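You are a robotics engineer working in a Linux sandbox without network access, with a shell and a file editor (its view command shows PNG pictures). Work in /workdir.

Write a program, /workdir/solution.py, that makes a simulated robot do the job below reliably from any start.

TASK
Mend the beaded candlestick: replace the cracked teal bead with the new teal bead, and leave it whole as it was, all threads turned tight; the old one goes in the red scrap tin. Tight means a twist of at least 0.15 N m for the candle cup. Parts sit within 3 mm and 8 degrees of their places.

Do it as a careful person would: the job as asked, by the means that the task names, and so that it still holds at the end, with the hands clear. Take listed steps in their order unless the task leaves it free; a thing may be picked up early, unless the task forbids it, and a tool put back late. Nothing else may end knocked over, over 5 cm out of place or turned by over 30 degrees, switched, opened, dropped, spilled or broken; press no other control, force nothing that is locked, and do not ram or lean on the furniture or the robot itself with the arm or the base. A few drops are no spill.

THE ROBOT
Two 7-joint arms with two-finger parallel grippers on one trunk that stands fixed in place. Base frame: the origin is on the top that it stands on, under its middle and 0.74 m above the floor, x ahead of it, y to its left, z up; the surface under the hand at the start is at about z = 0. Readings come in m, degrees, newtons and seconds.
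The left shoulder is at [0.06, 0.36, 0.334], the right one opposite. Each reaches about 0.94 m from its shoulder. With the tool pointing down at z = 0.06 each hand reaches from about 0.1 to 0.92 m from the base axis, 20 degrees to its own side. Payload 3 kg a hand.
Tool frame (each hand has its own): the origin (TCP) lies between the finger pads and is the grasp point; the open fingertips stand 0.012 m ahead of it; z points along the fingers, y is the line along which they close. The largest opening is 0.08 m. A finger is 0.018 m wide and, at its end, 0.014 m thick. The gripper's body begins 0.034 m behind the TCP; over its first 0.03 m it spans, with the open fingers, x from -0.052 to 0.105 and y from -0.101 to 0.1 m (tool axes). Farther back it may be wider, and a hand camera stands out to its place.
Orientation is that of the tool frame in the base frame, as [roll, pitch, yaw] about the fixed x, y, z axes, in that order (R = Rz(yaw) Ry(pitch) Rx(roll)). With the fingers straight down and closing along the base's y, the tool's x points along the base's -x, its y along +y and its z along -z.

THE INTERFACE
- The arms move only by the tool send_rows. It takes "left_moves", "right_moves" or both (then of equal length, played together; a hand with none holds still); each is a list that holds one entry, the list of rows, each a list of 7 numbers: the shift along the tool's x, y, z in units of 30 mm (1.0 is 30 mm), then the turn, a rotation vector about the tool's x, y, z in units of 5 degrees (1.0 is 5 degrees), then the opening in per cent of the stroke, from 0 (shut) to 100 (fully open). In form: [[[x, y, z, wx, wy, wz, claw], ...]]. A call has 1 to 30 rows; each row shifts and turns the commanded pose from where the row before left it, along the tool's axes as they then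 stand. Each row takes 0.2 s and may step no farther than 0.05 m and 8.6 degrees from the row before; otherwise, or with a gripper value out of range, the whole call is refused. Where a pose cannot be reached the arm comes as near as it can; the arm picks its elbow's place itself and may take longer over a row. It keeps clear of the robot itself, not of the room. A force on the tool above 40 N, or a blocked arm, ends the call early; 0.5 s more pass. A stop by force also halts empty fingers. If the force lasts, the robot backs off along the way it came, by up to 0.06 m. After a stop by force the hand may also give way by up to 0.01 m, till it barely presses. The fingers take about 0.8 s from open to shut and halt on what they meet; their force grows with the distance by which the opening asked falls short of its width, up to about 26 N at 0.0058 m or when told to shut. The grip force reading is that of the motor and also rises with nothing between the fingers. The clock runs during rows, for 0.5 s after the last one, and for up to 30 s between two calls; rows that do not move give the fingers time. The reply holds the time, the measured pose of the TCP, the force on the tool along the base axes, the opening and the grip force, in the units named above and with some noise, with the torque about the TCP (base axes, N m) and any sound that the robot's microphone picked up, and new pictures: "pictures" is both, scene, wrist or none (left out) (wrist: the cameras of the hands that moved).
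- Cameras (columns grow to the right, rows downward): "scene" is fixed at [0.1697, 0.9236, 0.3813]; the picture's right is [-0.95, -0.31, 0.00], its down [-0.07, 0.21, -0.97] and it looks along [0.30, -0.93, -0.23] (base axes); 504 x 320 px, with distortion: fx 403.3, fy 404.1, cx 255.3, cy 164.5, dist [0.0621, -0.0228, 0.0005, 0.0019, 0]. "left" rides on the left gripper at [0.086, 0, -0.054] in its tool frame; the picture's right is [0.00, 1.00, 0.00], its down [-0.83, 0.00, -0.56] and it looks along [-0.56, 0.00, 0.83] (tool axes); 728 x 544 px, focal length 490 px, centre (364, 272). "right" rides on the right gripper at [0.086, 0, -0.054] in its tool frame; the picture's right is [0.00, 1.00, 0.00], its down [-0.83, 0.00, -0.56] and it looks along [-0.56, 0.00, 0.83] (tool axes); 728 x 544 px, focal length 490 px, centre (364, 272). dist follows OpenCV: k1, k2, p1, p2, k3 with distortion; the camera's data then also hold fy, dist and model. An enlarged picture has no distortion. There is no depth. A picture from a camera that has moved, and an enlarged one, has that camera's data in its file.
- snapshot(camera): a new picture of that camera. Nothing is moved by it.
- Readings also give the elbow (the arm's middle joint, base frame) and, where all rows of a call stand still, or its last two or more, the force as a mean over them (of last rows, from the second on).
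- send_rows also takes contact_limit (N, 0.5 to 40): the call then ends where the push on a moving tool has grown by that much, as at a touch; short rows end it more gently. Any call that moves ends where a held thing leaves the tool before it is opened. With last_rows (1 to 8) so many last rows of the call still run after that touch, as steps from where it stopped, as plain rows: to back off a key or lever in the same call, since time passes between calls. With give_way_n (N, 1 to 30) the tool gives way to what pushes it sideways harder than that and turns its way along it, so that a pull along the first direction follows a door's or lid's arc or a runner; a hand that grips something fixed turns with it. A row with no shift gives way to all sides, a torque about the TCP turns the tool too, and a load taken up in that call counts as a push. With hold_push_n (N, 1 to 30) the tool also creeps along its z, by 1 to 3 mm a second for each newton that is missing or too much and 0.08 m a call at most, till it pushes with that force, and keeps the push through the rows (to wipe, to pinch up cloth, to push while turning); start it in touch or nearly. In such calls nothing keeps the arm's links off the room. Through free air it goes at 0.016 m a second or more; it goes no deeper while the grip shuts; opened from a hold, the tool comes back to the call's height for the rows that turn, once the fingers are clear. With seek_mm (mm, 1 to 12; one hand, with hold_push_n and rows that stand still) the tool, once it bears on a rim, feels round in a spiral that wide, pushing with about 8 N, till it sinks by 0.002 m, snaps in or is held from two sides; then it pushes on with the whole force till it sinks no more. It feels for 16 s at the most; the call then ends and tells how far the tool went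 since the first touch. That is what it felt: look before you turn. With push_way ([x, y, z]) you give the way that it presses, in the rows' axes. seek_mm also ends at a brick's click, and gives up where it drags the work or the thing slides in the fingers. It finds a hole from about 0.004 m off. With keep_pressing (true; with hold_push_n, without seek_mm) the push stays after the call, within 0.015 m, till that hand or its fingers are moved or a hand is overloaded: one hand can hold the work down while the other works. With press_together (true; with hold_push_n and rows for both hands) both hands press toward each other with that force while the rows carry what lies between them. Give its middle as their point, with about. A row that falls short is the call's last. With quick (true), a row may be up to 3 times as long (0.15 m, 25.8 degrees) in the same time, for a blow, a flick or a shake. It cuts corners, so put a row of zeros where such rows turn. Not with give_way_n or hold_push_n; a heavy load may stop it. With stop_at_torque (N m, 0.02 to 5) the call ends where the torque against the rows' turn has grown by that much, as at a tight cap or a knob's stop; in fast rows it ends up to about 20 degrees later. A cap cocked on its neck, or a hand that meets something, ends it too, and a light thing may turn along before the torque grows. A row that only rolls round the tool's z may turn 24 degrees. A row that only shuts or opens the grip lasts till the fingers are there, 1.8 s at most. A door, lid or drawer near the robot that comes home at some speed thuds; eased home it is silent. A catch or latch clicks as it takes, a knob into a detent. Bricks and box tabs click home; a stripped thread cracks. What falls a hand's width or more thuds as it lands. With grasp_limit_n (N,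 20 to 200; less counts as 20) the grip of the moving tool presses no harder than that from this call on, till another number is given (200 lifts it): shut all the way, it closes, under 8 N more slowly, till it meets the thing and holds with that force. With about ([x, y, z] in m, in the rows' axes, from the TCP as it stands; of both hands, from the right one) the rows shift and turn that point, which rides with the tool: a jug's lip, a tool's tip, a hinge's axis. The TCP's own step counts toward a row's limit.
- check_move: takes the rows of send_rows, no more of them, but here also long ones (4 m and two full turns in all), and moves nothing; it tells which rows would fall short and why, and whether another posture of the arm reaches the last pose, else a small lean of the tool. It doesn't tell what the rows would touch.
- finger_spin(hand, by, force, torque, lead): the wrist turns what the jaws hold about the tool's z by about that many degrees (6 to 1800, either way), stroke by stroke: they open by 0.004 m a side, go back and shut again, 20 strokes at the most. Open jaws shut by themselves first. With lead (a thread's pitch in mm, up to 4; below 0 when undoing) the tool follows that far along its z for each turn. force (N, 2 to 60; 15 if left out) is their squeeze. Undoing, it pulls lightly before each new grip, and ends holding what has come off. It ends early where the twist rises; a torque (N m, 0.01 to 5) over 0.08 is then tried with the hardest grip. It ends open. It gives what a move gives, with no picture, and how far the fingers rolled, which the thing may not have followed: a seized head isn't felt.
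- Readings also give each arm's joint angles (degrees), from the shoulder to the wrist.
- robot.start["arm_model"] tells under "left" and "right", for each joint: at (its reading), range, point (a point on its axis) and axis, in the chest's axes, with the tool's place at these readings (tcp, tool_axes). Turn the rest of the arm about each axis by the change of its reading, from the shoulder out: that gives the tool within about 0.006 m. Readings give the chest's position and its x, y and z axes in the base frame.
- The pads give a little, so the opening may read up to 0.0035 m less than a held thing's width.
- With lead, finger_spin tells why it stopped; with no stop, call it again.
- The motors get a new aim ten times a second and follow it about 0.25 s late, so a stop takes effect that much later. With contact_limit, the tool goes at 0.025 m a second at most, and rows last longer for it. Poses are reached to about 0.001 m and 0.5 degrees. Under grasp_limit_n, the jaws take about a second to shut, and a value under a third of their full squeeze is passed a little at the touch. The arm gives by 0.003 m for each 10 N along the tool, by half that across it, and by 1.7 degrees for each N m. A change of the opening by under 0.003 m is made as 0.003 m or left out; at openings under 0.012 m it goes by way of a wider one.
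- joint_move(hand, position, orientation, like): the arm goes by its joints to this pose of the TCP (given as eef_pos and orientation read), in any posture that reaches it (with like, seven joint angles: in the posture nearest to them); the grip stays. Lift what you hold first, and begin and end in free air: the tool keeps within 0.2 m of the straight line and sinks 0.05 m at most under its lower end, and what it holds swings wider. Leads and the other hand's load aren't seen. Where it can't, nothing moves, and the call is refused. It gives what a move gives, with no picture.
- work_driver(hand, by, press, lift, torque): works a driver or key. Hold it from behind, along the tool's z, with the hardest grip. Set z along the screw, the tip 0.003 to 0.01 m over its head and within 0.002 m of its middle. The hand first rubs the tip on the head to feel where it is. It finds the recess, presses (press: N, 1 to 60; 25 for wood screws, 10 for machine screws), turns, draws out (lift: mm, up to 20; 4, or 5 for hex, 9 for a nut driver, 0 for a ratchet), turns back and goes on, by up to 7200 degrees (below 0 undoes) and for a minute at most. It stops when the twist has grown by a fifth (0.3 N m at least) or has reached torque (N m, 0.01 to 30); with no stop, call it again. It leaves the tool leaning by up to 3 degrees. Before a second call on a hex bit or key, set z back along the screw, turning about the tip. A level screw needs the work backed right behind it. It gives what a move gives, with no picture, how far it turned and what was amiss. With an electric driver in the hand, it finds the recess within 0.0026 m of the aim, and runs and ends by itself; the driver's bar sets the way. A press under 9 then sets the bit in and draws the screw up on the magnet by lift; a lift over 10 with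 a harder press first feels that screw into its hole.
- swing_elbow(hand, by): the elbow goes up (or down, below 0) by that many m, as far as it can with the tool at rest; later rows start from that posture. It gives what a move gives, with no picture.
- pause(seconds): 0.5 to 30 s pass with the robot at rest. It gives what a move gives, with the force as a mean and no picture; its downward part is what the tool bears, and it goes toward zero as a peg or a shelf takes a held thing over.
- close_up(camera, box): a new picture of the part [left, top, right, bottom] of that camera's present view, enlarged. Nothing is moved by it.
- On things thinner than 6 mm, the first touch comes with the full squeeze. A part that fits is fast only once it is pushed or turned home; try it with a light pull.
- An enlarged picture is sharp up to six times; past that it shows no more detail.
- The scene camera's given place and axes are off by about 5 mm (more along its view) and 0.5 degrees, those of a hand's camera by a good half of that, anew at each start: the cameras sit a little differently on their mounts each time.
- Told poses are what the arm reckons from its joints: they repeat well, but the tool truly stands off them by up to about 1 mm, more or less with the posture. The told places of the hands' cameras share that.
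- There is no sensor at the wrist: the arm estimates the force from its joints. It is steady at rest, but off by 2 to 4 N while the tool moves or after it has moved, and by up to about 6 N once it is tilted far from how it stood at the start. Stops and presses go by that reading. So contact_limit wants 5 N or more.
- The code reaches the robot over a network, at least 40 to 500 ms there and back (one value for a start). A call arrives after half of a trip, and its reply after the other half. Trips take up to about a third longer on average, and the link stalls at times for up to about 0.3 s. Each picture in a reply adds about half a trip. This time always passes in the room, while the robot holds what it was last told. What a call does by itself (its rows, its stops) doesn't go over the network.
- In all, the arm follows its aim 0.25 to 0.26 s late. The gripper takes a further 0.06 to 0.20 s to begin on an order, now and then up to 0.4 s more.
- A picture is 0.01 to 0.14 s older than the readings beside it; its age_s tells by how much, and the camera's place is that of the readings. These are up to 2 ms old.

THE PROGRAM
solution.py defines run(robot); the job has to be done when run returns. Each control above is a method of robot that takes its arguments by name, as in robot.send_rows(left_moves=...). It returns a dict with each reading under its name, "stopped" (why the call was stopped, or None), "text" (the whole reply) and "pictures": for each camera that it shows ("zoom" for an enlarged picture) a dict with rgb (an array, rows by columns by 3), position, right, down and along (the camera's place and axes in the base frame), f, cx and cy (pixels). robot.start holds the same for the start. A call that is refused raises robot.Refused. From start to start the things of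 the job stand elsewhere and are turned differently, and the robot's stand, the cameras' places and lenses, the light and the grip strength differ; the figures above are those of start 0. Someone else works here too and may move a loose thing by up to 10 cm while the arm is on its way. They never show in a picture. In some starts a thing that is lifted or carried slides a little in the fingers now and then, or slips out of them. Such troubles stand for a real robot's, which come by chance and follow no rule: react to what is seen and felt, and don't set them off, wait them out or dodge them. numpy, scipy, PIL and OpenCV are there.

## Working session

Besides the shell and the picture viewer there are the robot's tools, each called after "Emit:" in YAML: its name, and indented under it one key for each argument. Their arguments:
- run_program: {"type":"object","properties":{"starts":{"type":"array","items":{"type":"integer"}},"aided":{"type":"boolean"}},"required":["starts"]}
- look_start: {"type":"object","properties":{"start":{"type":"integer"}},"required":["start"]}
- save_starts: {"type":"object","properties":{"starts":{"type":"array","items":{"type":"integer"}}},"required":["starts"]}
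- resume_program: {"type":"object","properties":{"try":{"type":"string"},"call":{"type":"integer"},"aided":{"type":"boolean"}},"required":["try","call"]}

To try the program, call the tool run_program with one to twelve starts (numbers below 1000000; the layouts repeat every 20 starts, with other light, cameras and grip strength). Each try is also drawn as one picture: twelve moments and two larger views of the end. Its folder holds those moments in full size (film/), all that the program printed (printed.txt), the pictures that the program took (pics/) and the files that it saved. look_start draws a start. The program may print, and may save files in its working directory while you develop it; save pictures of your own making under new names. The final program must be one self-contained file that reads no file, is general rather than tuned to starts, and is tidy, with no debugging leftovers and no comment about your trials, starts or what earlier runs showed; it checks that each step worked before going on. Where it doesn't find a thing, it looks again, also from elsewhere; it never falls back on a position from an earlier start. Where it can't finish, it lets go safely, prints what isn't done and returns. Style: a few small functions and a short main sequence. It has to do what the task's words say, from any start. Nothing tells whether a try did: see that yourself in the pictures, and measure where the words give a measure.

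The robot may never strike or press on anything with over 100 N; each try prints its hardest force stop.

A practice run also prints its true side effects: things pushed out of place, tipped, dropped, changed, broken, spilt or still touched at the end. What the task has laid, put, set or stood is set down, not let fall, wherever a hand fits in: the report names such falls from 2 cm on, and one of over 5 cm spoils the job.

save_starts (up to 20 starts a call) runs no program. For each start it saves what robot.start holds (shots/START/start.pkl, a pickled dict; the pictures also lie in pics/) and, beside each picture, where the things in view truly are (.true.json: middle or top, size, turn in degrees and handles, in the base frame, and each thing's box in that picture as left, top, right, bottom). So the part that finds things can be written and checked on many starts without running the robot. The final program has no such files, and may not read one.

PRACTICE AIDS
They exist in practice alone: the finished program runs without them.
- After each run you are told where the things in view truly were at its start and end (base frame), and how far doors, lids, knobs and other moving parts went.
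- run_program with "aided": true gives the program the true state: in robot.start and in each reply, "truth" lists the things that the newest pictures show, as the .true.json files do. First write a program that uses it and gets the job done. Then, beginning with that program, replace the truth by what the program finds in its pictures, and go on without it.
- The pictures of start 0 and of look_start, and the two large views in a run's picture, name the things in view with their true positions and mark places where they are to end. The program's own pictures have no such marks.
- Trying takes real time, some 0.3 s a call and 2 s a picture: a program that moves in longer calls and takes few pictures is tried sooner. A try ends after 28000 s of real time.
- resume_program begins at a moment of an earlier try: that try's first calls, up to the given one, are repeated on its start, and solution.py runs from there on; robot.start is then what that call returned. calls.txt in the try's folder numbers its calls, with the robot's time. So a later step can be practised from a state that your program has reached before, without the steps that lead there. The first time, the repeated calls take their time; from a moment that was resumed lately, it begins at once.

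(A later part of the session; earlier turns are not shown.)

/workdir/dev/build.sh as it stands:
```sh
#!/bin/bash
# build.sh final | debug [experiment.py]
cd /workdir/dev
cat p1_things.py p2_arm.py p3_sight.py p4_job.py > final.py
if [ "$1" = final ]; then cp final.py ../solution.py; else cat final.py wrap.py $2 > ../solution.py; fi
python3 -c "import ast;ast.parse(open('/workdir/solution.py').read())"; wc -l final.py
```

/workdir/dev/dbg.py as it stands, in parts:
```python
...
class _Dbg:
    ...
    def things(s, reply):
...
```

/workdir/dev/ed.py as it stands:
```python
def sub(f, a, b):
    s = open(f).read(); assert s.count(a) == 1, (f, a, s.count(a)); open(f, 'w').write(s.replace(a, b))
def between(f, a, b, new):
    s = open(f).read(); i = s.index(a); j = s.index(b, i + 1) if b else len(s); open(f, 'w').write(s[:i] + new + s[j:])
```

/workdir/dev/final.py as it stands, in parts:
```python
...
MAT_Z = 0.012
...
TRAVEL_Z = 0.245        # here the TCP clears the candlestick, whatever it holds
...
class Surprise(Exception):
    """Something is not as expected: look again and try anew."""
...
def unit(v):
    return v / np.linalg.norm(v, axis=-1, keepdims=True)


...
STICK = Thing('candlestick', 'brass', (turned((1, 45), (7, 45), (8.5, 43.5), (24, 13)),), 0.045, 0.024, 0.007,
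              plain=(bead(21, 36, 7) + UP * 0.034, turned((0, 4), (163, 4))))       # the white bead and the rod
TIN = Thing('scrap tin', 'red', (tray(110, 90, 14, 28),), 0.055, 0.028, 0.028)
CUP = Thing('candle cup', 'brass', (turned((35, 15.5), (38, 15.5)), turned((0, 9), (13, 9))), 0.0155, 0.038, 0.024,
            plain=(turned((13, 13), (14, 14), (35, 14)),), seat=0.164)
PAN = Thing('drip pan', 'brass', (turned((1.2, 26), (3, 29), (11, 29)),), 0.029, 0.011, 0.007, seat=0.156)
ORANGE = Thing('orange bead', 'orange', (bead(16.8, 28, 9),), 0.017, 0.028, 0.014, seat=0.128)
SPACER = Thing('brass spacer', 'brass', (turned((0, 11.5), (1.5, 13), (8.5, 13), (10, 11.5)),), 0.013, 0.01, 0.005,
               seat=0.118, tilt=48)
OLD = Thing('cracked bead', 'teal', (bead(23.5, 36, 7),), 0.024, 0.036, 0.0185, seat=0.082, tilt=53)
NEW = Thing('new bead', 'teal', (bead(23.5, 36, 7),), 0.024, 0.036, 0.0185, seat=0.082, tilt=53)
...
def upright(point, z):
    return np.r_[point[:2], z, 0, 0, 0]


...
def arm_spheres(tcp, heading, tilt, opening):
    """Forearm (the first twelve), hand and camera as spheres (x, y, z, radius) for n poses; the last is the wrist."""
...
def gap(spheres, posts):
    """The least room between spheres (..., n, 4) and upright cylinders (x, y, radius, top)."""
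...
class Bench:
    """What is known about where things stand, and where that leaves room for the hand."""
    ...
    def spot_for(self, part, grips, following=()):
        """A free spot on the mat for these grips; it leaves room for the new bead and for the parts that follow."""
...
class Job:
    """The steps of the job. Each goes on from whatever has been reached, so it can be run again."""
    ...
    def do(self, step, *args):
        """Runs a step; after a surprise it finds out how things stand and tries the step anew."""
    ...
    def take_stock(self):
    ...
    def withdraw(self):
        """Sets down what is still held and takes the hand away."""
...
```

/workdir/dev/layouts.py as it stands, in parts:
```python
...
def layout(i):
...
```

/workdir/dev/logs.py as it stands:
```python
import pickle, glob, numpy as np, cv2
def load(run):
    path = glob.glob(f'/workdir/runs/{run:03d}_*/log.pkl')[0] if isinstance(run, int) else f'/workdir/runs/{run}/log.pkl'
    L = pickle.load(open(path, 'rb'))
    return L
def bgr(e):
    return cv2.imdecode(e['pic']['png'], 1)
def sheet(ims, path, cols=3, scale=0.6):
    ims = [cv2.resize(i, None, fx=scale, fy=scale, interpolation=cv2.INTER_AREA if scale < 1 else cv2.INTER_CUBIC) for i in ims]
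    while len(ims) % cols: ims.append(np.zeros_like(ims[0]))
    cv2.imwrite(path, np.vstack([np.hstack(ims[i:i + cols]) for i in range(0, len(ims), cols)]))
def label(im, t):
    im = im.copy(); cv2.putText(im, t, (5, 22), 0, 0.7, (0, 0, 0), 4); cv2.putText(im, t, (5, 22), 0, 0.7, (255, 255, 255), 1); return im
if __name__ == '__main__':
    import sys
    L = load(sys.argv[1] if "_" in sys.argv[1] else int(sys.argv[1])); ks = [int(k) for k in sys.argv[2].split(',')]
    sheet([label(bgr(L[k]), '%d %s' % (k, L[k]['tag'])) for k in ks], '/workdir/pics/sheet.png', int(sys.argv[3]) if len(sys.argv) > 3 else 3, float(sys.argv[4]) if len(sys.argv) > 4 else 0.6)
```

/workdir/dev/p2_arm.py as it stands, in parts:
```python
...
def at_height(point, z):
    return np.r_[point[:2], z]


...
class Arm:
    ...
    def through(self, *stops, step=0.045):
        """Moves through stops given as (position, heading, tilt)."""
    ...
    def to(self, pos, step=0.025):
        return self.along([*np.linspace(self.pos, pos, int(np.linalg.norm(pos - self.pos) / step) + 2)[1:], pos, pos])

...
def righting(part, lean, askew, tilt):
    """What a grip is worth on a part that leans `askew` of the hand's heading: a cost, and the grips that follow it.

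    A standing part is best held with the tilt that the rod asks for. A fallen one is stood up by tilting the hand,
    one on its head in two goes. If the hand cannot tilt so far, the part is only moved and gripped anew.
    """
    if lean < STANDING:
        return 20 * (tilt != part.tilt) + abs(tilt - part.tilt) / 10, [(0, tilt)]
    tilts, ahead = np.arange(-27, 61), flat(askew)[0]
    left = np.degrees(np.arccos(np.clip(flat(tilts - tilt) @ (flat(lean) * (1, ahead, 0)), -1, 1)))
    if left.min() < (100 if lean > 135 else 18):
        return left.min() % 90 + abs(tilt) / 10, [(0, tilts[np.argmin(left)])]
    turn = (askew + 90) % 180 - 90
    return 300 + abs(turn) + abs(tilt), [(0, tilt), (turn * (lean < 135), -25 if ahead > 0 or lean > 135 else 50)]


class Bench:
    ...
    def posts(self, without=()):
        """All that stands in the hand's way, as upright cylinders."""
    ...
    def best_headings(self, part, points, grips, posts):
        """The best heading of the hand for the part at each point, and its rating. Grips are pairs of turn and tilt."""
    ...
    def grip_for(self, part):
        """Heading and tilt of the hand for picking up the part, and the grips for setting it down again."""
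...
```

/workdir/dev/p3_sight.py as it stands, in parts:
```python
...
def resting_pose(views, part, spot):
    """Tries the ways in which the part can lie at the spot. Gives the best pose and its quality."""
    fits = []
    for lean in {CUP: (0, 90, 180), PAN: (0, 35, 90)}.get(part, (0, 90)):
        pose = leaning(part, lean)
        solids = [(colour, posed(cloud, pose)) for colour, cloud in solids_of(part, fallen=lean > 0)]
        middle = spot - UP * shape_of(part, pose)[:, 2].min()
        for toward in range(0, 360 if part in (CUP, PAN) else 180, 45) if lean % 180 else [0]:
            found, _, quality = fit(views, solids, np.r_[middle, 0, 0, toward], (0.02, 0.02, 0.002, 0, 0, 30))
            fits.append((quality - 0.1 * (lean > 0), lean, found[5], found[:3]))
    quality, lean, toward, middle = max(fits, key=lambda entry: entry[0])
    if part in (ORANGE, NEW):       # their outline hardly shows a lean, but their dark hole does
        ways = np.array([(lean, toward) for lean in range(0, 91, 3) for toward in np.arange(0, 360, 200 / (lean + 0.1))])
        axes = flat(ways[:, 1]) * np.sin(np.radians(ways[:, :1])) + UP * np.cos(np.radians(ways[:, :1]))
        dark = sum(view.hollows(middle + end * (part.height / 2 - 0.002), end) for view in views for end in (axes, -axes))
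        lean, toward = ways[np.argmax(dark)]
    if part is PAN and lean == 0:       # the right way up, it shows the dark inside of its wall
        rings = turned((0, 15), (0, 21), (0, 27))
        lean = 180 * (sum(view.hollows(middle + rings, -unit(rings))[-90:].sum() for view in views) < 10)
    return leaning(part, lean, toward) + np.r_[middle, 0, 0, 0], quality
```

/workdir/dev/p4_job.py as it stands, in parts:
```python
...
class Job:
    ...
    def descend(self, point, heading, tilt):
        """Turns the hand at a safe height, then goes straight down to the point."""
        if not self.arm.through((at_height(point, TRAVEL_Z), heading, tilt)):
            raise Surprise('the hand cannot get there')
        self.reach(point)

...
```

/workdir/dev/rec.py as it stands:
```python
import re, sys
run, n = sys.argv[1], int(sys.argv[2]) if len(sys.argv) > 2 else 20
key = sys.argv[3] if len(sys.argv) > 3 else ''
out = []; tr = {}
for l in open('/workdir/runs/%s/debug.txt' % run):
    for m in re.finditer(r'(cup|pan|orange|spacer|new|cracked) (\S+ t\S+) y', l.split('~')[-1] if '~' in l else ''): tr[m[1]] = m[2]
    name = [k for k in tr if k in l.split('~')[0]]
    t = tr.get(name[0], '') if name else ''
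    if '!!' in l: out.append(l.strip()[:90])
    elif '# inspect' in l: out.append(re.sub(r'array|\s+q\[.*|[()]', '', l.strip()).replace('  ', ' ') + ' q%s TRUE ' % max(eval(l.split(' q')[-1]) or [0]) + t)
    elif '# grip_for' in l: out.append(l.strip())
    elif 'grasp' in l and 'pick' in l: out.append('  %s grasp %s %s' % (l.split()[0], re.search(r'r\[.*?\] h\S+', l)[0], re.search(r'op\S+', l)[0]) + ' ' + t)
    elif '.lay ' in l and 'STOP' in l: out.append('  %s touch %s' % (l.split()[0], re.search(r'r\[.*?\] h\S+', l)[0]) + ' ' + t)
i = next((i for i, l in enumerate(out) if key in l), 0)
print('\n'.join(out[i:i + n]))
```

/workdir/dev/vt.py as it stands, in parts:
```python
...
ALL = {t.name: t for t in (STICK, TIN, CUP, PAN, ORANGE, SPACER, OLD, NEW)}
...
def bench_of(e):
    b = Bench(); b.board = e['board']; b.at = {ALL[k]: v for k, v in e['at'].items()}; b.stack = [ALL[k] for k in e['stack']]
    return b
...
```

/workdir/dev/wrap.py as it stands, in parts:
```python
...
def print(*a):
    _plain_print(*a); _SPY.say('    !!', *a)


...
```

```bash
cd /workdir/runs; grep -n "cup [0-9]*,-[0-9]*,[0-9]* t" 029_start12/debug.txt | sed -n '8,20p' | cut -c1-260; grep -B1 "cannot get there" 029_start12/debug.txt | grep -v "^--" | cut -c1-400 | grep -v "# \|SHOT"
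```

```text
49: 35 t=70 park.take.take_off.unscrew.stroke candle cup r[214.3 -7.8 194.1] h56/-0 F[1 0 3] Tz-0.12 op27.9/26 q[66 -14 0 158 0 37 -170] head pan, tilt: [18.0, 63.3] ~ cup 214,-8,185 t0 y102
54: 39 t=79 park.take.take_off.unscrew.stroke candle cup r[214.3 -8.0 195.4] h56/-0 F[2 0 3] Tz-0.08 op27.9/26 q[66 -14 0 158 0 37 -170] head pan, tilt: [18.0, 63.3] ~ cup 214,-8,186 t0 y-18
59: 43 t=87 park.take.take_off.unscrew.stroke candle cup r[214.2 -8.1 195.9] h56/-0 F[0 0 3] Tz-0.01 op27.9/26 q[64 -15 2 158 1 37 -171] head pan, tilt: [18.0, 63.3] ~ cup 214,-8,186 t0 y-138
64: 47 t=96 park.take.take_off.unscrew.stroke candle cup r[214.1 -8.0 196.8] h56/-0 F[2 0 4] Tz-0.13 op27.9/26 q[65 -15 2 158 1 37 -170] head pan, tilt: [18.0, 63.3] ~ cup 214,-8,187 t0 y102
69: 51 t=104 park.take.take_off.unscrew.stroke candle cup r[214.0 -7.9 198.1] h56/0 F[0 -1 4] Tz-0.14 op27.9/27 q[65 -15 1 158 1 37 -171] head pan, tilt: [18.0, 63.3] ~ cup 214,-8,188 t0 y-17
74: 55 t=112 park.take.take_off.unscrew.stroke candle cup r[213.9 -8.3 198.9] h56/-0 F[0 -2 3] Tz-0.18 op27.9/25 q[65 -15 1 158 0 38 -170] head pan, tilt: [18.0, 63.3] ~ cup 214,-8,189 t0 y-137
79: 59 t=120 park.take.take_off.unscrew.stroke candle cup r[213.7 -8.7 199.7] h56/0 F[-1 0 0] Tz0.04 op27.9/26 q[66 -15 1 158 1 38 -170] head pan, tilt: [18.0, 63.3] ~ cup 214,-8,190 t0 y103
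84: 63 t=129 park.take.take_off.unscrew.stroke candle cup r[213.6 -8.3 201.0] h57/-0 F[-1 -0 4] Tz-0.14 op27.9/26 q[66 -16 1 158 0 38 -171] head pan, tilt: [18.0, 63.3] ~ cup 214,-8,190 t0 y-17
89: 67 t=137 park.take.take_off.unscrew.stroke candle cup r[213.4 -8.2 200.9] h56/0 F[1 -2 1] Tz-0.10 op27.9/26 q[66 -16 1 158 0 38 -170] head pan, tilt: [18.0, 63.3] ~ cup 214,-8,190 t0 y-138
107: 81 t=158 park.take.take_off candle cup r[212.8 -9.7 214.7] h262/0 F[0 0 0] Tz-0.11 op28.3/22 q[46 -19 22 157 11 41 -23] head pan, tilt: [18.0, 63.3] ~ cup 213,-8,206 t0 y-138
109: 82 t=160 park.set_down.come_over.hover candle cup r[213.2 -9.0 245.3] h262/0 F[0 -1 -0] Tz-0.19 op28.3/22 q[46 -23 21 155 11 47 -23] head pan, tilt: [18.0, 63.3] ~ cup 213,-8,237 t0 y-138
110: 83 t=164 park.set_down.come_over.hover candle cup r[280.1 -66.8 245.1] h163/0 F[-1 0 -1] Tz-0.10 op28.3/22 q[24 -28 30 158 19 49 56] head pan, tilt: [18.0, 63.3] ~ cup 281,-67,236 t0 y124
112: 85 t=168 park.set_down.lay.descend candle cup r[283.4 -70.7 245.3] h128/60 F[-1 1 0] Tz-0.14 op28.3/22 q[22 -14 5 156 64 74 38] head pan, tilt: [18.0, 63.3] ~ cup 279,-65,240 t60 y69
540 t=1127 thread.pick.descend new bead r[240.6 339.1 245.4] h265/-0 F[1 -0 0] Tz-0.10 op68.3/0 q[48 42 39 79 -27 68 5] right hand out of reach, approached as far as the arm can: row 1 (row 1: the arm would meet the other arm; short by 0.0 m and 7.0 degrees) / head pan, tilt: [18.0, 63.3] ~ 
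    !! Looking again: the hand cannot get there.
545 t=1135 thread.take.pick.descend new bead r[240.0 340.1 245.0] h185/-0 F[0 -1 -0] Tz-0.08 op68.3/0 q[54 40 30 79 -20 66 80] right hand out of reach, approached as far as the arm can: row 1 (row 1: the arm would meet the other arm; short by 0.0 m and 7.0 degrees) / head pan, tilt: [18.0, 63.3] ~ 
    !! Looking again: the hand cannot get there.
550 t=1142 thread.take.pick.descend new bead r[238.2 337.6 244.3] h185/1 F[0 -0 1] Tz0.01 op68.3/0 q[54 39 29 79 -19 67 80] right hand out of reach, approached as far as the arm can: row 1 (row 1: the arm would meet the other arm; short by 0.0 m and 7.0 degrees) / head pan, tilt: [18.0, 63.3] ~ 
    !! Looking again: the hand cannot get there.
```

```bash
cd /workdir/runs; grep -n -B3 "something has been moved" 029_start12/debug.txt | cut -c1-260; grep -n "cup [0-9]*,-[0-9]*,[0-9][0-9] t" 029_start12/debug.txt | tail -5| cut -c1-300; grep " l\[" 029_start12/debug.txt 029_start14/debug.txt 029_start16/debug.txt| cut -c1-250; cd ../dev; cat > t28.py <<'E'
from vt import *
for p,h,t in [((130,169,245),25,27),((149,193,245),214,0),((138,195,245),257,0),((240,339,245),265,0),((240,340,245),185,0)]:
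    s=arm_spheres(np.array([p])/1000,h,t,0.06)
    d=np.hypot(s[0,:,0]-0.06,s[0,:,1]-0.36)-s[0,:,3]; i=np.argmin(d[12:])+12
    print(p,h,t,gap(s[:,12:],Bench.ROBOT).round(3), s[0,i].round(3), 'forearm', d[:12].min().round(3))
E
python3 t28.py; grep -h "would meet" ../runs/02[5-9]_*/debug.txt | sed -E 's/.*(r\[[^]]*\] h\S+).*would meet ([a-z ]*).*/\1 \2/' | sort | uniq | head -40
```

```text
207-172 t=353 park.take.take_off.at_rod.come_over.hover brass spacer r[213.2 -9.7 245.4] h247/0 F[0 -1 -0] Tz-0.10 op45.6/0 q[36 -25 32 155 17 48 -13] head pan, tilt: [18.0, 63.3] ~ 
208-173 SHOT 24 park.take.take_off.at_rod.come_over.hover brass spacer ~ 
209-    # find candlestick True [213.4  -9.3  12. ] q[0.89]
210:    !! Looking again: something has been moved.
148:118 t=248 park.set_down.lay.descend.reach candle cup r[284.2 -70.3 69.1] h128/60 F[-1 0 1] Tz-0.26 op28.6/22 q[14 19 15 150 73 58 14] head pan, tilt: [18.0, 63.3] ~ cup 282,-68,62 t5 y-171
149:119 t=251 park.set_down.lay candle cup r[283.1 -70.6 38.3] h128/60 F[0 -1 2] Tz-0.24 op28.6/22 q[15 26 15 148 74 55 11] head pan, tilt: [18.0, 63.3] / STOP13 touch (line) ~ cup 281,-68,32 t5 y-171
150:120 t=252 park.set_down.lay.let_go candle cup r[283.1 -70.6 38.3] h128/60 F[-0 -1 2] Tz-0.25 op42.6/0 q[15 26 15 148 74 55 11] head pan, tilt: [18.0, 63.3] ~ cup 283,-69,31 t0 y-170
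203:169 t=348 park.set_down.lay orange bead r[328.5 -53.8 89.5] h214/-0 F[0 0 -0] Tz-0.23 op45.6/0 q[18 9 28 154 -13 18 24] head pan, tilt: [18.0, 63.3] ~ cup 220,-92,27 t89 y116
204:170 SHOT 23 park.set_down orange bead ~ cup 221,-92,27 t90 y110
029_start12/debug.txt:  1 t=4 prepare  l[299.7 659.9 519.6] h180/0 F[2 -1 1] Tz-0.21 op80.0/0 q[-10 -36 -29 120 -17 92 -34] head pan, tilt: [18.0, 63.3] ~ foot 215,-8,93 t0 y-93 | new 236,256,30 t0 y-91 | pan 215,-8,161 t0 y-93 | cup 215,-8,183 t0 y-
029_start12/debug.txt:  2 t=5 prepare  l[299.8 660.0 519.6] h180/0 F[0 -1 1] Tz-0.17 op80.0/0 q[27 -56 -44 118 -36 106 -13] head pan, tilt: [18.0, 63.3] ~ 
029_start14/debug.txt:  1 t=3 prepare  l[299.6 659.9 520.2] h180/0 F[2 0 -1] Tz0.05 op80.0/0 q[-26 -33 -18 121 -10 90 -41]  ~ foot 156,100,93 t0 y-119 | new 188,174,30 t0 y-91 | spacer 156,100,123 t0 y-119 | orange 156,100,142 t0 y-119 | pan 156,100,
029_start14/debug.txt:  2 t=5 prepare  l[299.9 660.1 519.9] h180/0 F[-2 0 -1] Tz-0.02 op80.0/0 q[27 -56 -44 118 -37 106 -13]  ~ 
029_start16/debug.txt:  1 t=3 prepare  l[299.8 660.2 520.0] h180/-0 F[-1 0 -1] Tz-0.09 op80.0/0 q[-19 -34 -23 121 -13 91 -38]  ~ foot 285,174,93 t0 y-105 | new 330,262,30 t0 y-98 | spacer 285,174,123 t0 y-105 | orange 285,174,142 t0 y-105 | pan 285,1
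029_start16/debug.txt:  2 t=5 prepare  l[299.7 660.3 520.0] h180/-0 F[-1 1 -1] Tz0.02 op80.0/0 q[26 -56 -44 118 -37 105 -13]  ~ 
(130, 169, 245) 25 27 [-0.019] [0.088 0.251 0.295 0.012] forearm 0.242
(149, 193, 245) 214 0 [-0.036] [0.114 0.28  0.291 0.012] forearm 0.134
(138, 195, 245) 257 0 [-0.007] [0.053 0.235 0.291 0.012] forearm 0.136
(240, 339, 245) 265 0 [-0.042] [0.15  0.367 0.291 0.012] forearm 0.021
(240, 340, 245) 185 0 [-0.055] [0.145 0.332 0.31  0.025] forearm 0.02
r[129.9 168.8 244.9] h25/27 the other arm
r[130.0 168.8 245.5] h25/27 the other arm
r[130.5 168.3 245.2] h25/27 the other arm
r[130.7 168.1 246.4] h24/27 the other arm
r[130.8 168.3 245.8] h24/27 the other arm
r[131.6 169.6 246.3] h24/25 the other arm
r[131.7 167.5 246.1] h24/27 the other arm
r[131.7 169.6 246.2] h24/25 the other arm
r[137.8 195.2 245.6] h257/0 the other arm
r[149.2 193.4 244.9] h214/0 the other arm
r[149.2 193.4 245.0] h214/0 the other arm
r[201.7 115.7 244.7] h342/59 the other arm
r[238.2 337.6 244.3] h185/1 the other arm
r[240.0 340.1 245.0] h185/-0 the other arm
r[240.6 339.1 245.4] h265/-0 the other arm
r[240.6 339.2 245.6] h265/-0 the other arm
r[240.9 339.0 245.4] h259/-6 the other arm
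r[241.1 339.4 245.1] h258/-10 the other arm
r[270.0 200.5 245.2] h1/58 the other arm
r[270.3 199.8 245.5] h0/57 the other arm
r[362.1 195.2 36.1] h301/53 the robot
r[362.5 195.3 39.3] h301/53 the robot
```

```bash
cd /workdir/runs; sed -n '192,204p' 029_start12/debug.txt | sed 's/head pan.*63.3\]//' | cut -c1-220; grep -l "would meet the robot" 02[5-9]_*/debug.txt;  grep -h -A2 "would meet the robot" 02[5-9]_*/debug.txt | cut -c1-330 | head
```

```text
158 t=324 park.take.take_off.grasp orange bead r[213.9 -10.0 146.2] h262/0 F[1 -0 0] Tz-0.10 op32.6/25 q[34 -8 34 159 9 28 -22]  ~ 
159 t=327 park.take.take_off orange bead r[212.8 -8.3 204.9] h262/0 F[-0 -1 -1] Tz-0.19 op32.6/25 q[38 -18 31 157 15 40 -26]  ~ orange 213,-7,201 t0 y-91
160 t=329 park.set_down.come_over.hover orange bead r[212.5 -8.6 245.3] h262/0 F[-0 -1 -0] Tz-0.07 op32.6/25 q[39 -24 29 155 16 48 -27]  ~ orange 213,-7,241 t0 y-91
161 t=331 park.set_down.come_over.hover orange bead r[329.4 -52.4 245.8] h214/-0 F[1 -1 -1] Tz-0.11 op32.6/25 q[21 -19 28 151 12 47 6]  ~ orange 331,-51,241 t0 y-139
162 SHOT 22 park.set_down.come_over.hover orange bead ~ 
163 t=333 park.set_down.lay.descend orange bead r[329.0 -53.3 244.6] h214/-0 F[1 -2 -0] Tz-0.15 op32.6/25 q[21 -19 28 151 12 46 5]  ~ orange 330,-52,240 t0 y-139
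164 t=339 park.set_down.lay.descend.reach orange bead r[328.5 -52.8 99.2] h214/-0 F[-1 -0 -0] Tz-0.04 op32.6/25 q[18 6 29 155 -10 20 22]  ~ orange 330,-52,95 t0 y-139
165 t=342 park.set_down.lay.descend.reach orange bead r[329.3 -53.0 60.6] h214/-0 F[-1 -0 0] Tz0.04 op32.6/25 q[23 15 21 153 -22 14 30]  ~ orange 331,-52,56 t0 y-139
166 t=343 park.set_down.lay.descend.reach orange bead r[328.4 -53.5 60.3] h214/-0 F[-1 0 0] Tz-0.04 op32.6/25 q[23 14 21 153 -22 14 31]  ~ orange 330,-52,56 t0 y-139
167 t=346 park.set_down.lay orange bead r[328.7 -52.8 30.1] h214/-0 F[-1 0 -1] Tz-0.01 op32.6/26 q[29 20 14 151 -29 10 36]  / STOP12 touch (line) ~ orange 330,-52,26 t0 y-139
168 t=347 park.set_down.lay.let_go orange bead r[328.7 -52.8 30.1] h214/-0 F[-0 0 -1] Tz-0.01 op45.6/0 q[29 20 14 151 -29 10 36]  ~ 
169 t=348 park.set_down.lay orange bead r[328.5 -53.8 89.5] h214/-0 F[0 0 -0] Tz-0.23 op45.6/0 q[18 9 28 154 -13 18 24]  ~ cup 220,-92,27 t89 y116
170 SHOT 23 park.set_down orange bead ~ cup 221,-92,27 t90 y110
027_start5/debug.txt
215 t=442 thread.pick.reach new bead r[362.1 195.2 36.1] h301/53 F[-1 -0 1] Tz0.13 op67.8/0 q[-96 -64 163 70 -23 86 -41] right hand out of reach, approached as far as the arm can: row 8 (row 8: the arm would meet the robot's body; short by 0.003 m and 0.0 degrees) ~ 
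216 t=443 thread.pick.reach new bead r[362.3 195.5 40.3] h301/53 F[-1 -1 -1] Tz-0.04 op67.8/0 q[-96 -63 163 70 -22 86 -41]  ~ 
217 t=444 thread.pick.reach new bead r[362.5 195.3 39.3] h301/53 F[-0 -0 -0] Tz-0.03 op67.8/0 q[-96 -63 163 70 -22 86 -41] right hand out of reach, approached as far as the arm can: row 2 (row 2: the arm would meet the robot's body; short by 0.004 m and 0.0 degrees) ~ 
218 t=446 thread.pick.reach new bead r[362.7 195.3 43.2] h301/53 F[1 -0 -1] Tz-0.11 op67.8/0 q[-94 -63 159 70 -20 85 -42]  ~ 
    !! Looking again: something is in the way of the fingers.
```

```bash
cd /workdir/dev; python3 - <<'E'
from ed import *
f='p2_arm.py'
sub(f,"return 20 * (tilt != part.tilt) + abs(tilt - part.tilt) / 10, [(0, tilt)]","return 400 * (tilt != part.tilt) + abs(tilt) / 10, [(0, tilt)]")
sub(f,"if left.min() < (100 if lean > 135 else 18):","if left.min() < (100 if lean > 135 else 45 if part in (PAN, SPACER) else 18):")
sub('p3_sight.py',"CUP: (0, 90, 180)","CUP: (0, 74, 90, 180)")
f='p4_job.py'
sub(f,'''        """Turns the hand at a safe height, then goes straight down to the point."""
        if not self.arm.through((at_height(point, TRAVEL_Z), heading, tilt)):
            raise Surprise('the hand cannot get there')
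''','''        """Turns the hand at a safe height, if need be farther from the robot, then goes straight down to the point."""
        arm, over = self.arm, at_height(point, TRAVEL_Z)
        aside = over + 0.08 * unit(at_height((0.45, 0) - point[:2], 0))
        if not (arm.through((over, heading, tilt))
                or arm.to(aside) and arm.through((aside, heading, tilt), (over, heading, tilt))):
            raise Surprise('the hand cannot get there')
''')
E
cat > t29.py <<'E'
from vt import *
for d in sorted(glob.glob('/workdir/runs/029_*')):
    run=d.split('/')[-1]; L=load(run); out=[]
    seen=set()
    for e in L:
        if 'pick.come_over' in e['tag'] and e['tag'].startswith(('thread','screw')):
            part=[p for n,p in ALL.items() if e['tag'].endswith(n)][0]
            if part in seen: continue
            seen.add(part)
            b=bench_of(e); b.peg=upright(L[4]['at']['new bead'],MAT_Z)
            h,r=b.best_headings(part,b.at[part][None,:3],[(0,part.tilt)],b.posts([part]))
            t0=time.time(); g=b.grip_for(part)
            out.append('%s %.1f (%d/%d)'%(part.name.split()[0],r[0]*1000,g[0],g[1]))
    print(run,' | '.join(out))
E
python3 t29.py; python3 t25.py '029_*' | grep cup | cut -c1-140
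```

```text
029_start10 new -24.5 (195/0) | brass 24.9 (135/48) | orange 12.3 (255/0) | drip 21.9 (450/0) | candle 22.0 (240/0)
029_start11 new 8.6 (165/53) | brass 25.9 (300/48) | orange 21.0 (255/0) | drip 13.7 (270/0) | candle 26.3 (330/0)
029_start12 new -11.5 (300/0)
029_start13 new 3.7 (375/53) | brass 25.7 (330/48) | orange 21.3 (165/0) | drip 23.6 (180/0) | candle 27.0 (240/0)
029_start14 new 3.1 (210/53)
029_start15 
029_start16 new -5.0 (435/0)
029_start2 new 5.6 (150/53) | brass 21.3 (135/48) | orange 20.7 (300/0) | drip 26.7 (255/0) | candle 26.3 (315/0)
029_start8 new -14.6 (405/0) | brass 24.9 (135/48) | orange 20.7 (195/0) | drip 25.6 (240/0) | candle 25.6 (315/0)
029_start9 new -3.8 (405/-15) | brass 25.9 (135/48) | orange 19.5 (292/0) | drip 21.1 (255/0) | candle 26.2 (195/0)
029_start11 53 candle cup true tilt 0 yaw -96 err [0 0 0] lean [0 0] q0.85 []  1.5s
029_start11 58 candle cup true tilt 0 yaw -17 err [0 0 1] lean [0 0] q0.86 []  2.0s
029_start12 10 candle cup true tilt 90 yaw 38 err [ 0 -1 -1] lean [ 90 -51] q0.74 []  1.9s
029_start12 15 candle cup true tilt 0 yaw -170 err [-1 -1  0] lean [0 0] q0.86 []  2.0s
029_start12 28 candle cup true tilt 90 yaw 110 err [ 0 -1 -1] lean [90 20] q0.74 []  1.4s
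029_start15 14 candle cup true tilt 90 yaw -96 err [ 0  1 -2] lean [ 90 173] q0.74 []  1.7s
029_start15 21 candle cup true tilt 74 yaw -81 err [ 0  1 -2] lean [ 74 174] q0.66 []  2.1s
029_start15 25 candle cup not there
029_start16 12 candle cup true tilt 0 yaw 174 err [-1  0  0] lean [0 0] q0.87 []  2.0s
029_start16 17 candle cup true tilt 0 yaw -167 err [-1  0  0] lean [0 0] q0.87 []  2.0s
029_start8 61 candle cup true tilt 0 yaw 79 err [0 3 0] lean [0 0] q0.89 []  1.8s
029_start8 66 candle cup true tilt 0 yaw 59 err [0 2 0] lean [0 0] q0.85 []  2.1s
029_start9 10 candle cup true tilt 90 yaw -135 err [ 1  0 -2] lean [ 90 134] q0.64 []  2.0s
029_start9 15 candle cup true tilt 0 yaw 116 err [1 0 0] lean [0 0] q0.83 []  2.1s
```

```bash
cd /workdir/dev; cat layouts.py | head -30; cat plantest.py; ls ../shots | tr '\n' ' '
```

```text
import json, numpy as np
BOARD = {}
def layout(i):
    T = {}
    for c in ['scene', 'left', 'right']:
        for t in json.load(open(f'/workdir/shots/{i}/pics/000_{c}.true.json'))['things']:
            T[t['name']] = t
    tin = T.get('red scrap tin') or T.get('scrap tin') or dict(top=[0.35, -0.05], yaw=-91)
    bead = T['new teal bead']
    y = np.radians(bead['yaw'])
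    # the board from the bead's place on it
    ex, ey = np.array([np.cos(y), np.sin(y)]), np.array([-np.sin(y), np.cos(y)])
    b = np.array(bead['centre'][:2]) + 0.170 * ex + 0.02 * ey
    return dict(stick=T['candlestick foot']['centre'][:2], tin=(tin.get('centre') or tin['top'])[:2], tin_yaw=tin['yaw'], bead=bead['centre'][:2], board=b, board_yaw=bead['yaw'], leaflet=T['candlestick leaflet']['centre'][0] - 0.105, true_board=T.get('repair board', {}).get('centre'))
from motion import *
from layouts import layout
import time
for i in range(20):
    L = layout(i); B = Bench(); t0 = time.time()
    P = lambda v: np.r_[v, MAT_Z]
    B.stick, B.tin, B.board, B.board_yaw, B.leaflet_x = P(L['stick']), P(L['tin']), P(L['board']), L['board_yaw'], L['leaflet']
    B.loose[NEW] = P(L['bead'])
    out = []
    order = [CUP, PAN, ORANGE, SPACER, OLD]
    for k, p in enumerate(order):
        tcp = np.r_[B.stick[:2], p.seat]
        h, r = B.heading_for(p, tcp, p.tilt, ['stick']); B.stack.pop()
        s, r2 = B.spot_for(p, {p.tilt, 0} if p == OLD else [p.tilt], [o for o in B.stack if o.tilt > p.tilt]); h2, r2 = B.heading_for(p, s, p.tilt)
        B.loose[p] = s
        out.append('%s %d/%d>%d/%d' % (p.name.split()[-2][:3], h - homeward(tcp), r * 1000, h2 - homeward(s), r2 * 1000))
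    h, r = B.heading_for(OLD, B.loose[OLD], 0); out.append('old %d' % (r * 1000)); del B.loose[OLD]
    out.append('new ' + str({t: int(1000 * B.heading_for(NEW, B.loose[NEW], t)[1]) for t in (53, 0, 25, -15)}))
    s, r2 = B.spot_for(NEW, (0, 53)); out.append('stage %d' % (r2 * 1000)); del B.loose[NEW]; B.stack.append(NEW)
    for p in order[3::-1]:
        h, r = B.heading_for(p, B.loose[p], p.tilt); out.append('%d' % (r * 1000)); del B.loose[p]; B.stack.append(p)
    print(i, ' '.join(out), '%.1fs' % (time.time() - t0))
0 1 10 11 12 13 14 15 16 17 18 19 2 3 4 5 6 7 8 9 
```

```bash
cd /workdir/dev; cat > plan2.py <<'E'
from vt import *
from layouts import layout
from multiprocessing import Pool
def one(i):
    L = layout(i); B = Bench(); t0 = time.time()
    P = lambda v, yaw=0: np.r_[v, MAT_Z, 0, 0, yaw]
    B.board = P(L['board'], L['board_yaw']); B.at = {STICK: P(L['stick']), TIN: P(L['tin'], L['tin_yaw']), NEW: P(L['bead'])}; B.peg = B.at[NEW]
    R = lambda p, s, g, w=(): int(round(1000 * B.best_headings(p, s[None, :3], g, B.posts([p, *w]))[1][0]))
    out = ['peg %d' % R(NEW, B.at[NEW], [(0, 53)])]
    for p in [CUP, PAN, ORANGE, SPACER]:
        r = R(p, at_height(B.at[STICK], p.seat), [(0, p.tilt)], [STICK]); B.stack.pop()
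        s = B.spot_for(p, [(0, p.tilt)], *([[SPACER] if B.stack[:2] == [OLD, SPACER] else []] if 'following' in B.spot_for.__code__.co_varnames[:B.spot_for.__code__.co_argcount] else []))
        out.append('%s %d>%d' % (p.name.split()[-1][:3], r, R(p, s, [(0, p.tilt)]))); B.at[p] = upright(s, s[2])
    out.append('old %d' % R(OLD, at_height(B.at[STICK], OLD.seat), [(0, 53)], [STICK])); B.stack.pop()
    for p in [NEW, SPACER, ORANGE, PAN, CUP]:
        h, t, g = B.grip_for(p); txt = '| %s %d' % (p.name.split()[-1][:3], R(p, B.at[p], [(0, p.tilt)]))
        if t != p.tilt:
            txt += ' t%d:%d' % (t, R(p, B.at[p], [(0, t)])); del B.at[p]
            s = B.spot_for(p, g); B.at[p] = upright(s, s[2]); txt += ' >%d,%d' % (R(p, s, g), R(p, s, [(0, p.tilt)]))
        del B.at[p]; txt += ' rod %d' % R(p, at_height(B.at[STICK], p.seat), [(0, p.tilt)], [STICK]) if p is NEW else ''; B.stack.append(p); out.append(txt)
    return '%2d %s %.1fs' % (i, ' '.join(out), time.time() - t0)
with Pool(4) as p: print('\n'.join(p.map(one, range(20))))
E
python3 plan2.py
```

```text
 0 peg -7 cup 28>25 pan 28>20 bea 28>21 spa 28>26 old 28 | bea 2 rod 28 | spa 26 | bea 21 | pan 20 | cup 26 4.2s
 1 peg 23 cup 28>26 pan 28>25 bea 28>21 spa 28>25 old 28 | bea 16 rod 28 | spa 26 | bea 23 | pan 26 | cup 26 4.5s
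 2 peg 0 cup 28>26 pan 28>27 bea 28>21 spa 28>21 old 28 | bea 6 rod 28 | spa 21 | bea 21 | pan 27 | cup 26 4.4s
 3 peg 13 cup 28>26 pan 28>16 bea 28>15 spa 28>26 old 28 | bea 13 rod 28 | spa 26 | bea 15 | pan 16 | cup 26 4.0s
 4 peg -33 cup 28>27 pan 28>24 bea 28>25 spa 26>25 old 26 | bea -28 t0:16 >20,18 rod 26 | spa 25 | bea 25 | pan 25 | cup 27 4.3s
 5 peg 11 cup 28>22 pan 28>19 bea 28>19 spa 28>19 old 28 | bea 11 rod 28 | spa 19 | bea 19 | pan 20 | cup 22 4.4s
 6 peg -8 cup 28>26 pan 28>17 bea 28>25 spa 27>19 old 27 | bea -2 t0:15 >18,8 rod 27 | spa 19 | bea 25 | pan 17 | cup 26 4.7s
 7 peg -12 cup 28>22 pan 28>26 bea 28>24 spa 28>26 old 28 | bea -7 t0:23 >26,16 rod 28 | spa 26 | bea 24 | pan 26 | cup 22 3.8s
 8 peg -13 cup 28>26 pan 28>26 bea 28>21 spa 28>25 old 26 | bea -13 t0:17 >9,9 rod 26 | spa 25 | bea 21 | pan 26 | cup 26 4.4s
 9 peg -4 cup 28>27 pan 28>19 bea 28>18 spa 28>26 old 28 | bea -4 t-15:19 >16,15 rod 28 | spa 26 | bea 18 | pan 19 | cup 27 4.5s
10 peg -32 cup 28>22 pan 28>22 bea 28>21 spa 25>26 old 25 | bea -26 t0:4 >27,17 rod 25 | spa 26 | bea 21 | pan 22 | cup 22 4.4s
11 peg 8 cup 28>26 pan 28>19 bea 28>15 spa 28>23 old 28 | bea 8 rod 28 | spa 23 | bea 15 | pan 19 | cup 26 4.4s
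12 peg -12 cup 22>15 pan 22>6 bea 21>14 spa 28>14 old 28 | bea -12 t0:24 >13,8 rod 28 | spa 14 | bea 14 | pan 6 | cup 15 5.0s
13 peg 3 cup 28>27 pan 28>26 bea 28>25 spa 28>24 old 28 | bea 3 rod 28 | spa 24 | bea 25 | pan 26 | cup 27 4.6s
14 peg 6 cup 28>26 pan 28>12 bea 28>14 spa 27>11 old 27 | bea 6 rod 27 | spa 11 | bea 14 | pan 12 | cup 26 5.0s
15 peg -3 cup 28>26 pan 28>21 bea 28>19 spa 28>26 old 28 | bea -3 t0:24 >27,13 rod 28 | spa 26 | bea 19 | pan 21 | cup 26 4.7s
16 peg -11 cup 28>26 pan 28>19 bea 28>21 spa 28>26 old 28 | bea -4 t0:19 >27,13 rod 28 | spa 26 | bea 21 | pan 19 | cup 26 2.9s
17 peg 5 cup 28>21 pan 28>8 bea 28>25 spa 28>12 old 27 | bea 5 rod 27 | spa 12 | bea 25 | pan 8 | cup 21 1.9s
18 peg -1 cup 28>22 pan 28>13 bea 28>15 spa 28>23 old 28 | bea 13 rod 28 | spa 23 | bea 15 | pan 13 | cup 22 2.7s
19 peg -14 cup 28>23 pan 28>21 bea 28>21 spa 28>18 old 26 | bea -14 t0:13 >26,11 rod 26 | spa 18 | bea 21 | pan 21 | cup 23 2.2s
```

```bash
cd /workdir/dev; cat > x9.py <<'E'


def _experiment(robot):
    e = _pickle.load(open('/workdir/runs/%s/log.pkl' % _FROM[0], 'rb'))
    first, e = e[4], e[_FROM[1]]
    names = {t.name: t for t in (STICK, TIN, CUP, PAN, ORANGE, SPACER, OLD, NEW)}
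    job = Job(robot); robot.job = job; b = job.bench
    job.arm.width = job.arm.opening
    job.eye.mount, job.eye.grey, b.board = e['mount'], e['grey'], e['board']
    b.at, b.stack, b.peg = {names[k]: v for k, v in e['at'].items()}, [names[k] for k in e['stack']], first['at']['new bead']
    if OLD not in b.stack and OLD not in b.at:
        job.things.remove(OLD)
    job.take_stock()
    try:
        job.do(job.park, names[_FROM[2]])
    except Trouble as t:
        print(t)
    job.withdraw()
E
python3 - <<'E'
import pickle
L=pickle.load(open('/workdir/runs/028_start2/log.pkl','rb'))
for i in range(11,17): print(i,L[i]['call'],L[i]['tag'],list(L[i]['at']),L[i]['stack'])
E
(cat x9.py; echo "_FROM = ('028_start2', 13, 'drip pan')") > x9a.py; ./build.sh debug x9a.py
```

```text
11 95 park.take.take_off.at_rod.come_over.hover drip pan ['candlestick', 'scrap tin', 'new bead', 'candle cup'] ['cracked bead', 'brass spacer', 'orange bead', 'drip pan']
12 108 take_stock.survey.lookouts  ['candlestick', 'scrap tin', 'new bead', 'candle cup'] ['cracked bead', 'brass spacer', 'orange bead']
13 110 take_stock.on_rod.hover drip pan ['candlestick', 'scrap tin', 'new bead', 'candle cup'] ['cracked bead', 'brass spacer', 'orange bead']
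14 112 take_stock.seek.lookouts drip pan ['candlestick', 'scrap tin', 'new bead', 'candle cup'] ['cracked bead', 'brass spacer', 'orange bead']
15 114 take_stock.seek.inspect.circle.hover drip pan ['candlestick', 'scrap tin', 'new bead', 'candle cup'] ['cracked bead', 'brass spacer', 'orange bead']
16 117 take_stock.seek.inspect.circle.hover drip pan ['candlestick', 'scrap tin', 'new bead', 'candle cup'] ['cracked bead', 'brass spacer', 'orange bead']
1087 final.py
```

Emit:
resume_program:
  try: "028_start2"
  call: 110
  aided: true

```text
start 2: the program ran to its end; ended at 426 s after 76 calls; force stops 0; side effects: none; picture: runs/033_start2/film.png
truly, at the start (base frame, m): candlestick foot middle [0.272, 0.123, 0.093], turned -88.0 degrees; brass spacer middle [0.272, 0.123, 0.041], turned -88.0 degrees; large white bead middle [0.272, 0.123, 0.064], turned -88.0 degrees; new teal bead middle [0.329, 0.249, 0.03], turned -97.0 degrees; brass spacer middle [0.272, 0.123, 0.123], turned -88.0 degrees; large orange bead middle [0.272, 0.123, 0.142], turned -88.0 degrees; drip pan middle [0.272, 0.123, 0.161], turned -88.0 degrees; candle cup middle [0.272, 0.123, 0.183], turned -88.0 degrees; cracked teal bead middle [0.272, 0.123, 0.1], turned -88.0 degrees; scrap tin top [0.344, -0.136, 0.016], turned -97.0 degrees; candlestick leaflet middle [0.619, 0.052, 0.133], turned -88.0 degrees
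truly, at the end (base frame, m): candlestick foot middle [0.272, 0.124, 0.093], turned -87.0 degrees; brass spacer middle [0.272, 0.124, 0.041], turned -87.0 degrees; large white bead middle [0.272, 0.124, 0.064], turned -87.0 degrees; new teal bead middle [0.329, 0.249, 0.03], turned -97.0 degrees; brass spacer middle [0.272, 0.124, 0.123], turned -87.0 degrees; large orange bead middle [0.272, 0.124, 0.142], turned -87.0 degrees; drip pan middle [0.362, 0.06, 0.018], turned -73.0 degrees; candle cup middle [0.24, -0.002, 0.031], turned -135.0 degrees; cracked teal bead middle [0.272, 0.124, 0.1], turned -87.0 degrees; scrap tin top [0.344, -0.135, 0.016], turned -97.0 degrees
```

```bash
cd /workdir/dev; python3 rec.py 033_start2 30; grep "pan [0-9]" ../runs/033_start2/debug.txt | grep "lay" | sed -E 's/ q\[[^]]*\]//' | cut -c1-200
```

```text
# inspect drip pan True [271.2, 235.1, 14.8], [180., 175.] q0.9 TRUE 271,234,18 t180
# grip_for drip pan lean [180. 175.]: [400. -15.   0. -15.  -0. -25.]
  24 grasp r[271.9 235.7 26.3] h41/-15 op57.2/22 271,234,18 t180
# inspect drip pan True [430.7, 296.9, 15. ], [180., 171.] q1.0 TRUE 430,296,18 t180
# grip_for drip pan lean [180. 171.]: [171. -25.   0.  60.]
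  55 grasp r[430.0 297.2 26.9] h171/-25 op57.2/22 431,297,18 t180
  64 touch r[352.3 68.6 42.7] h132/60 346,75,41 t95
# inspect drip pan True [362.3, 60.9, 17.2], [0., 0.] q0.8 TRUE 362,60,18 t0
 30 t=307 park.set_down.lay.descend drip pan r[428.0 296.0 245.2] h166/-15 F[0 -2 -0] Tz0.03 op57.2/22  ~ pan 430,296,237 t180 y-161
 31 t=314 park.set_down.lay.descend.reach drip pan r[428.4 295.7 101.0] h166/-15 F[-0 -1 -0] Tz-0.03 op57.2/22  ~ pan 430,295,92 t180 y-161
 32 t=317 park.set_down.lay.descend.reach drip pan r[428.6 295.6 60.1] h166/-15 F[0 -2 0] Tz0.11 op57.2/22  ~ pan 430,295,52 t180 y-161
 33 t=318 park.set_down.lay.descend.reach drip pan r[428.6 295.5 59.7] h166/-15 F[0 -2 0] Tz0.11 op57.2/22  ~ pan 430,295,51 t180 y-161
 34 t=322 park.set_down.lay drip pan r[428.6 296.5 26.0] h166/-15 F[-0 -2 4] Tz0.02 op57.2/22  ~ pan 430,296,18 t180 y-161
 60 t=384 park.set_down.lay.descend drip pan r[353.3 68.8 245.5] h132/60 F[1 1 2] Tz0.19 op57.2/22  ~ pan 347,75,244 t95 y-147
 61 t=390 park.set_down.lay.descend.reach drip pan r[351.6 69.2 101.3] h132/60 F[-1 2 2] Tz0.15 op57.2/22  ~ pan 345,76,100 t95 y-147
 62 t=392 park.set_down.lay.descend.reach drip pan r[351.6 68.9 74.7] h132/60 F[-1 2 3] Tz0.07 op57.2/22  ~ pan 346,76,73 t95 y-147
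 64 t=397 park.set_down.lay drip pan r[352.3 68.6 42.7] h132/60 F[1 2 2] Tz0.38 op57.2/22 STOP14 touch (line) ~ pan 346,75,41 t95 y-147
 65 t=398 park.set_down.lay.let_go drip pan r[352.2 68.7 42.6] h132/60 F[1 3 2] Tz0.40 op70.2/0  ~ pan 362,60,18 t0 y-73
```

```bash
cd /workdir/dev; ./build.sh debug
```

```text
1087 final.py
```

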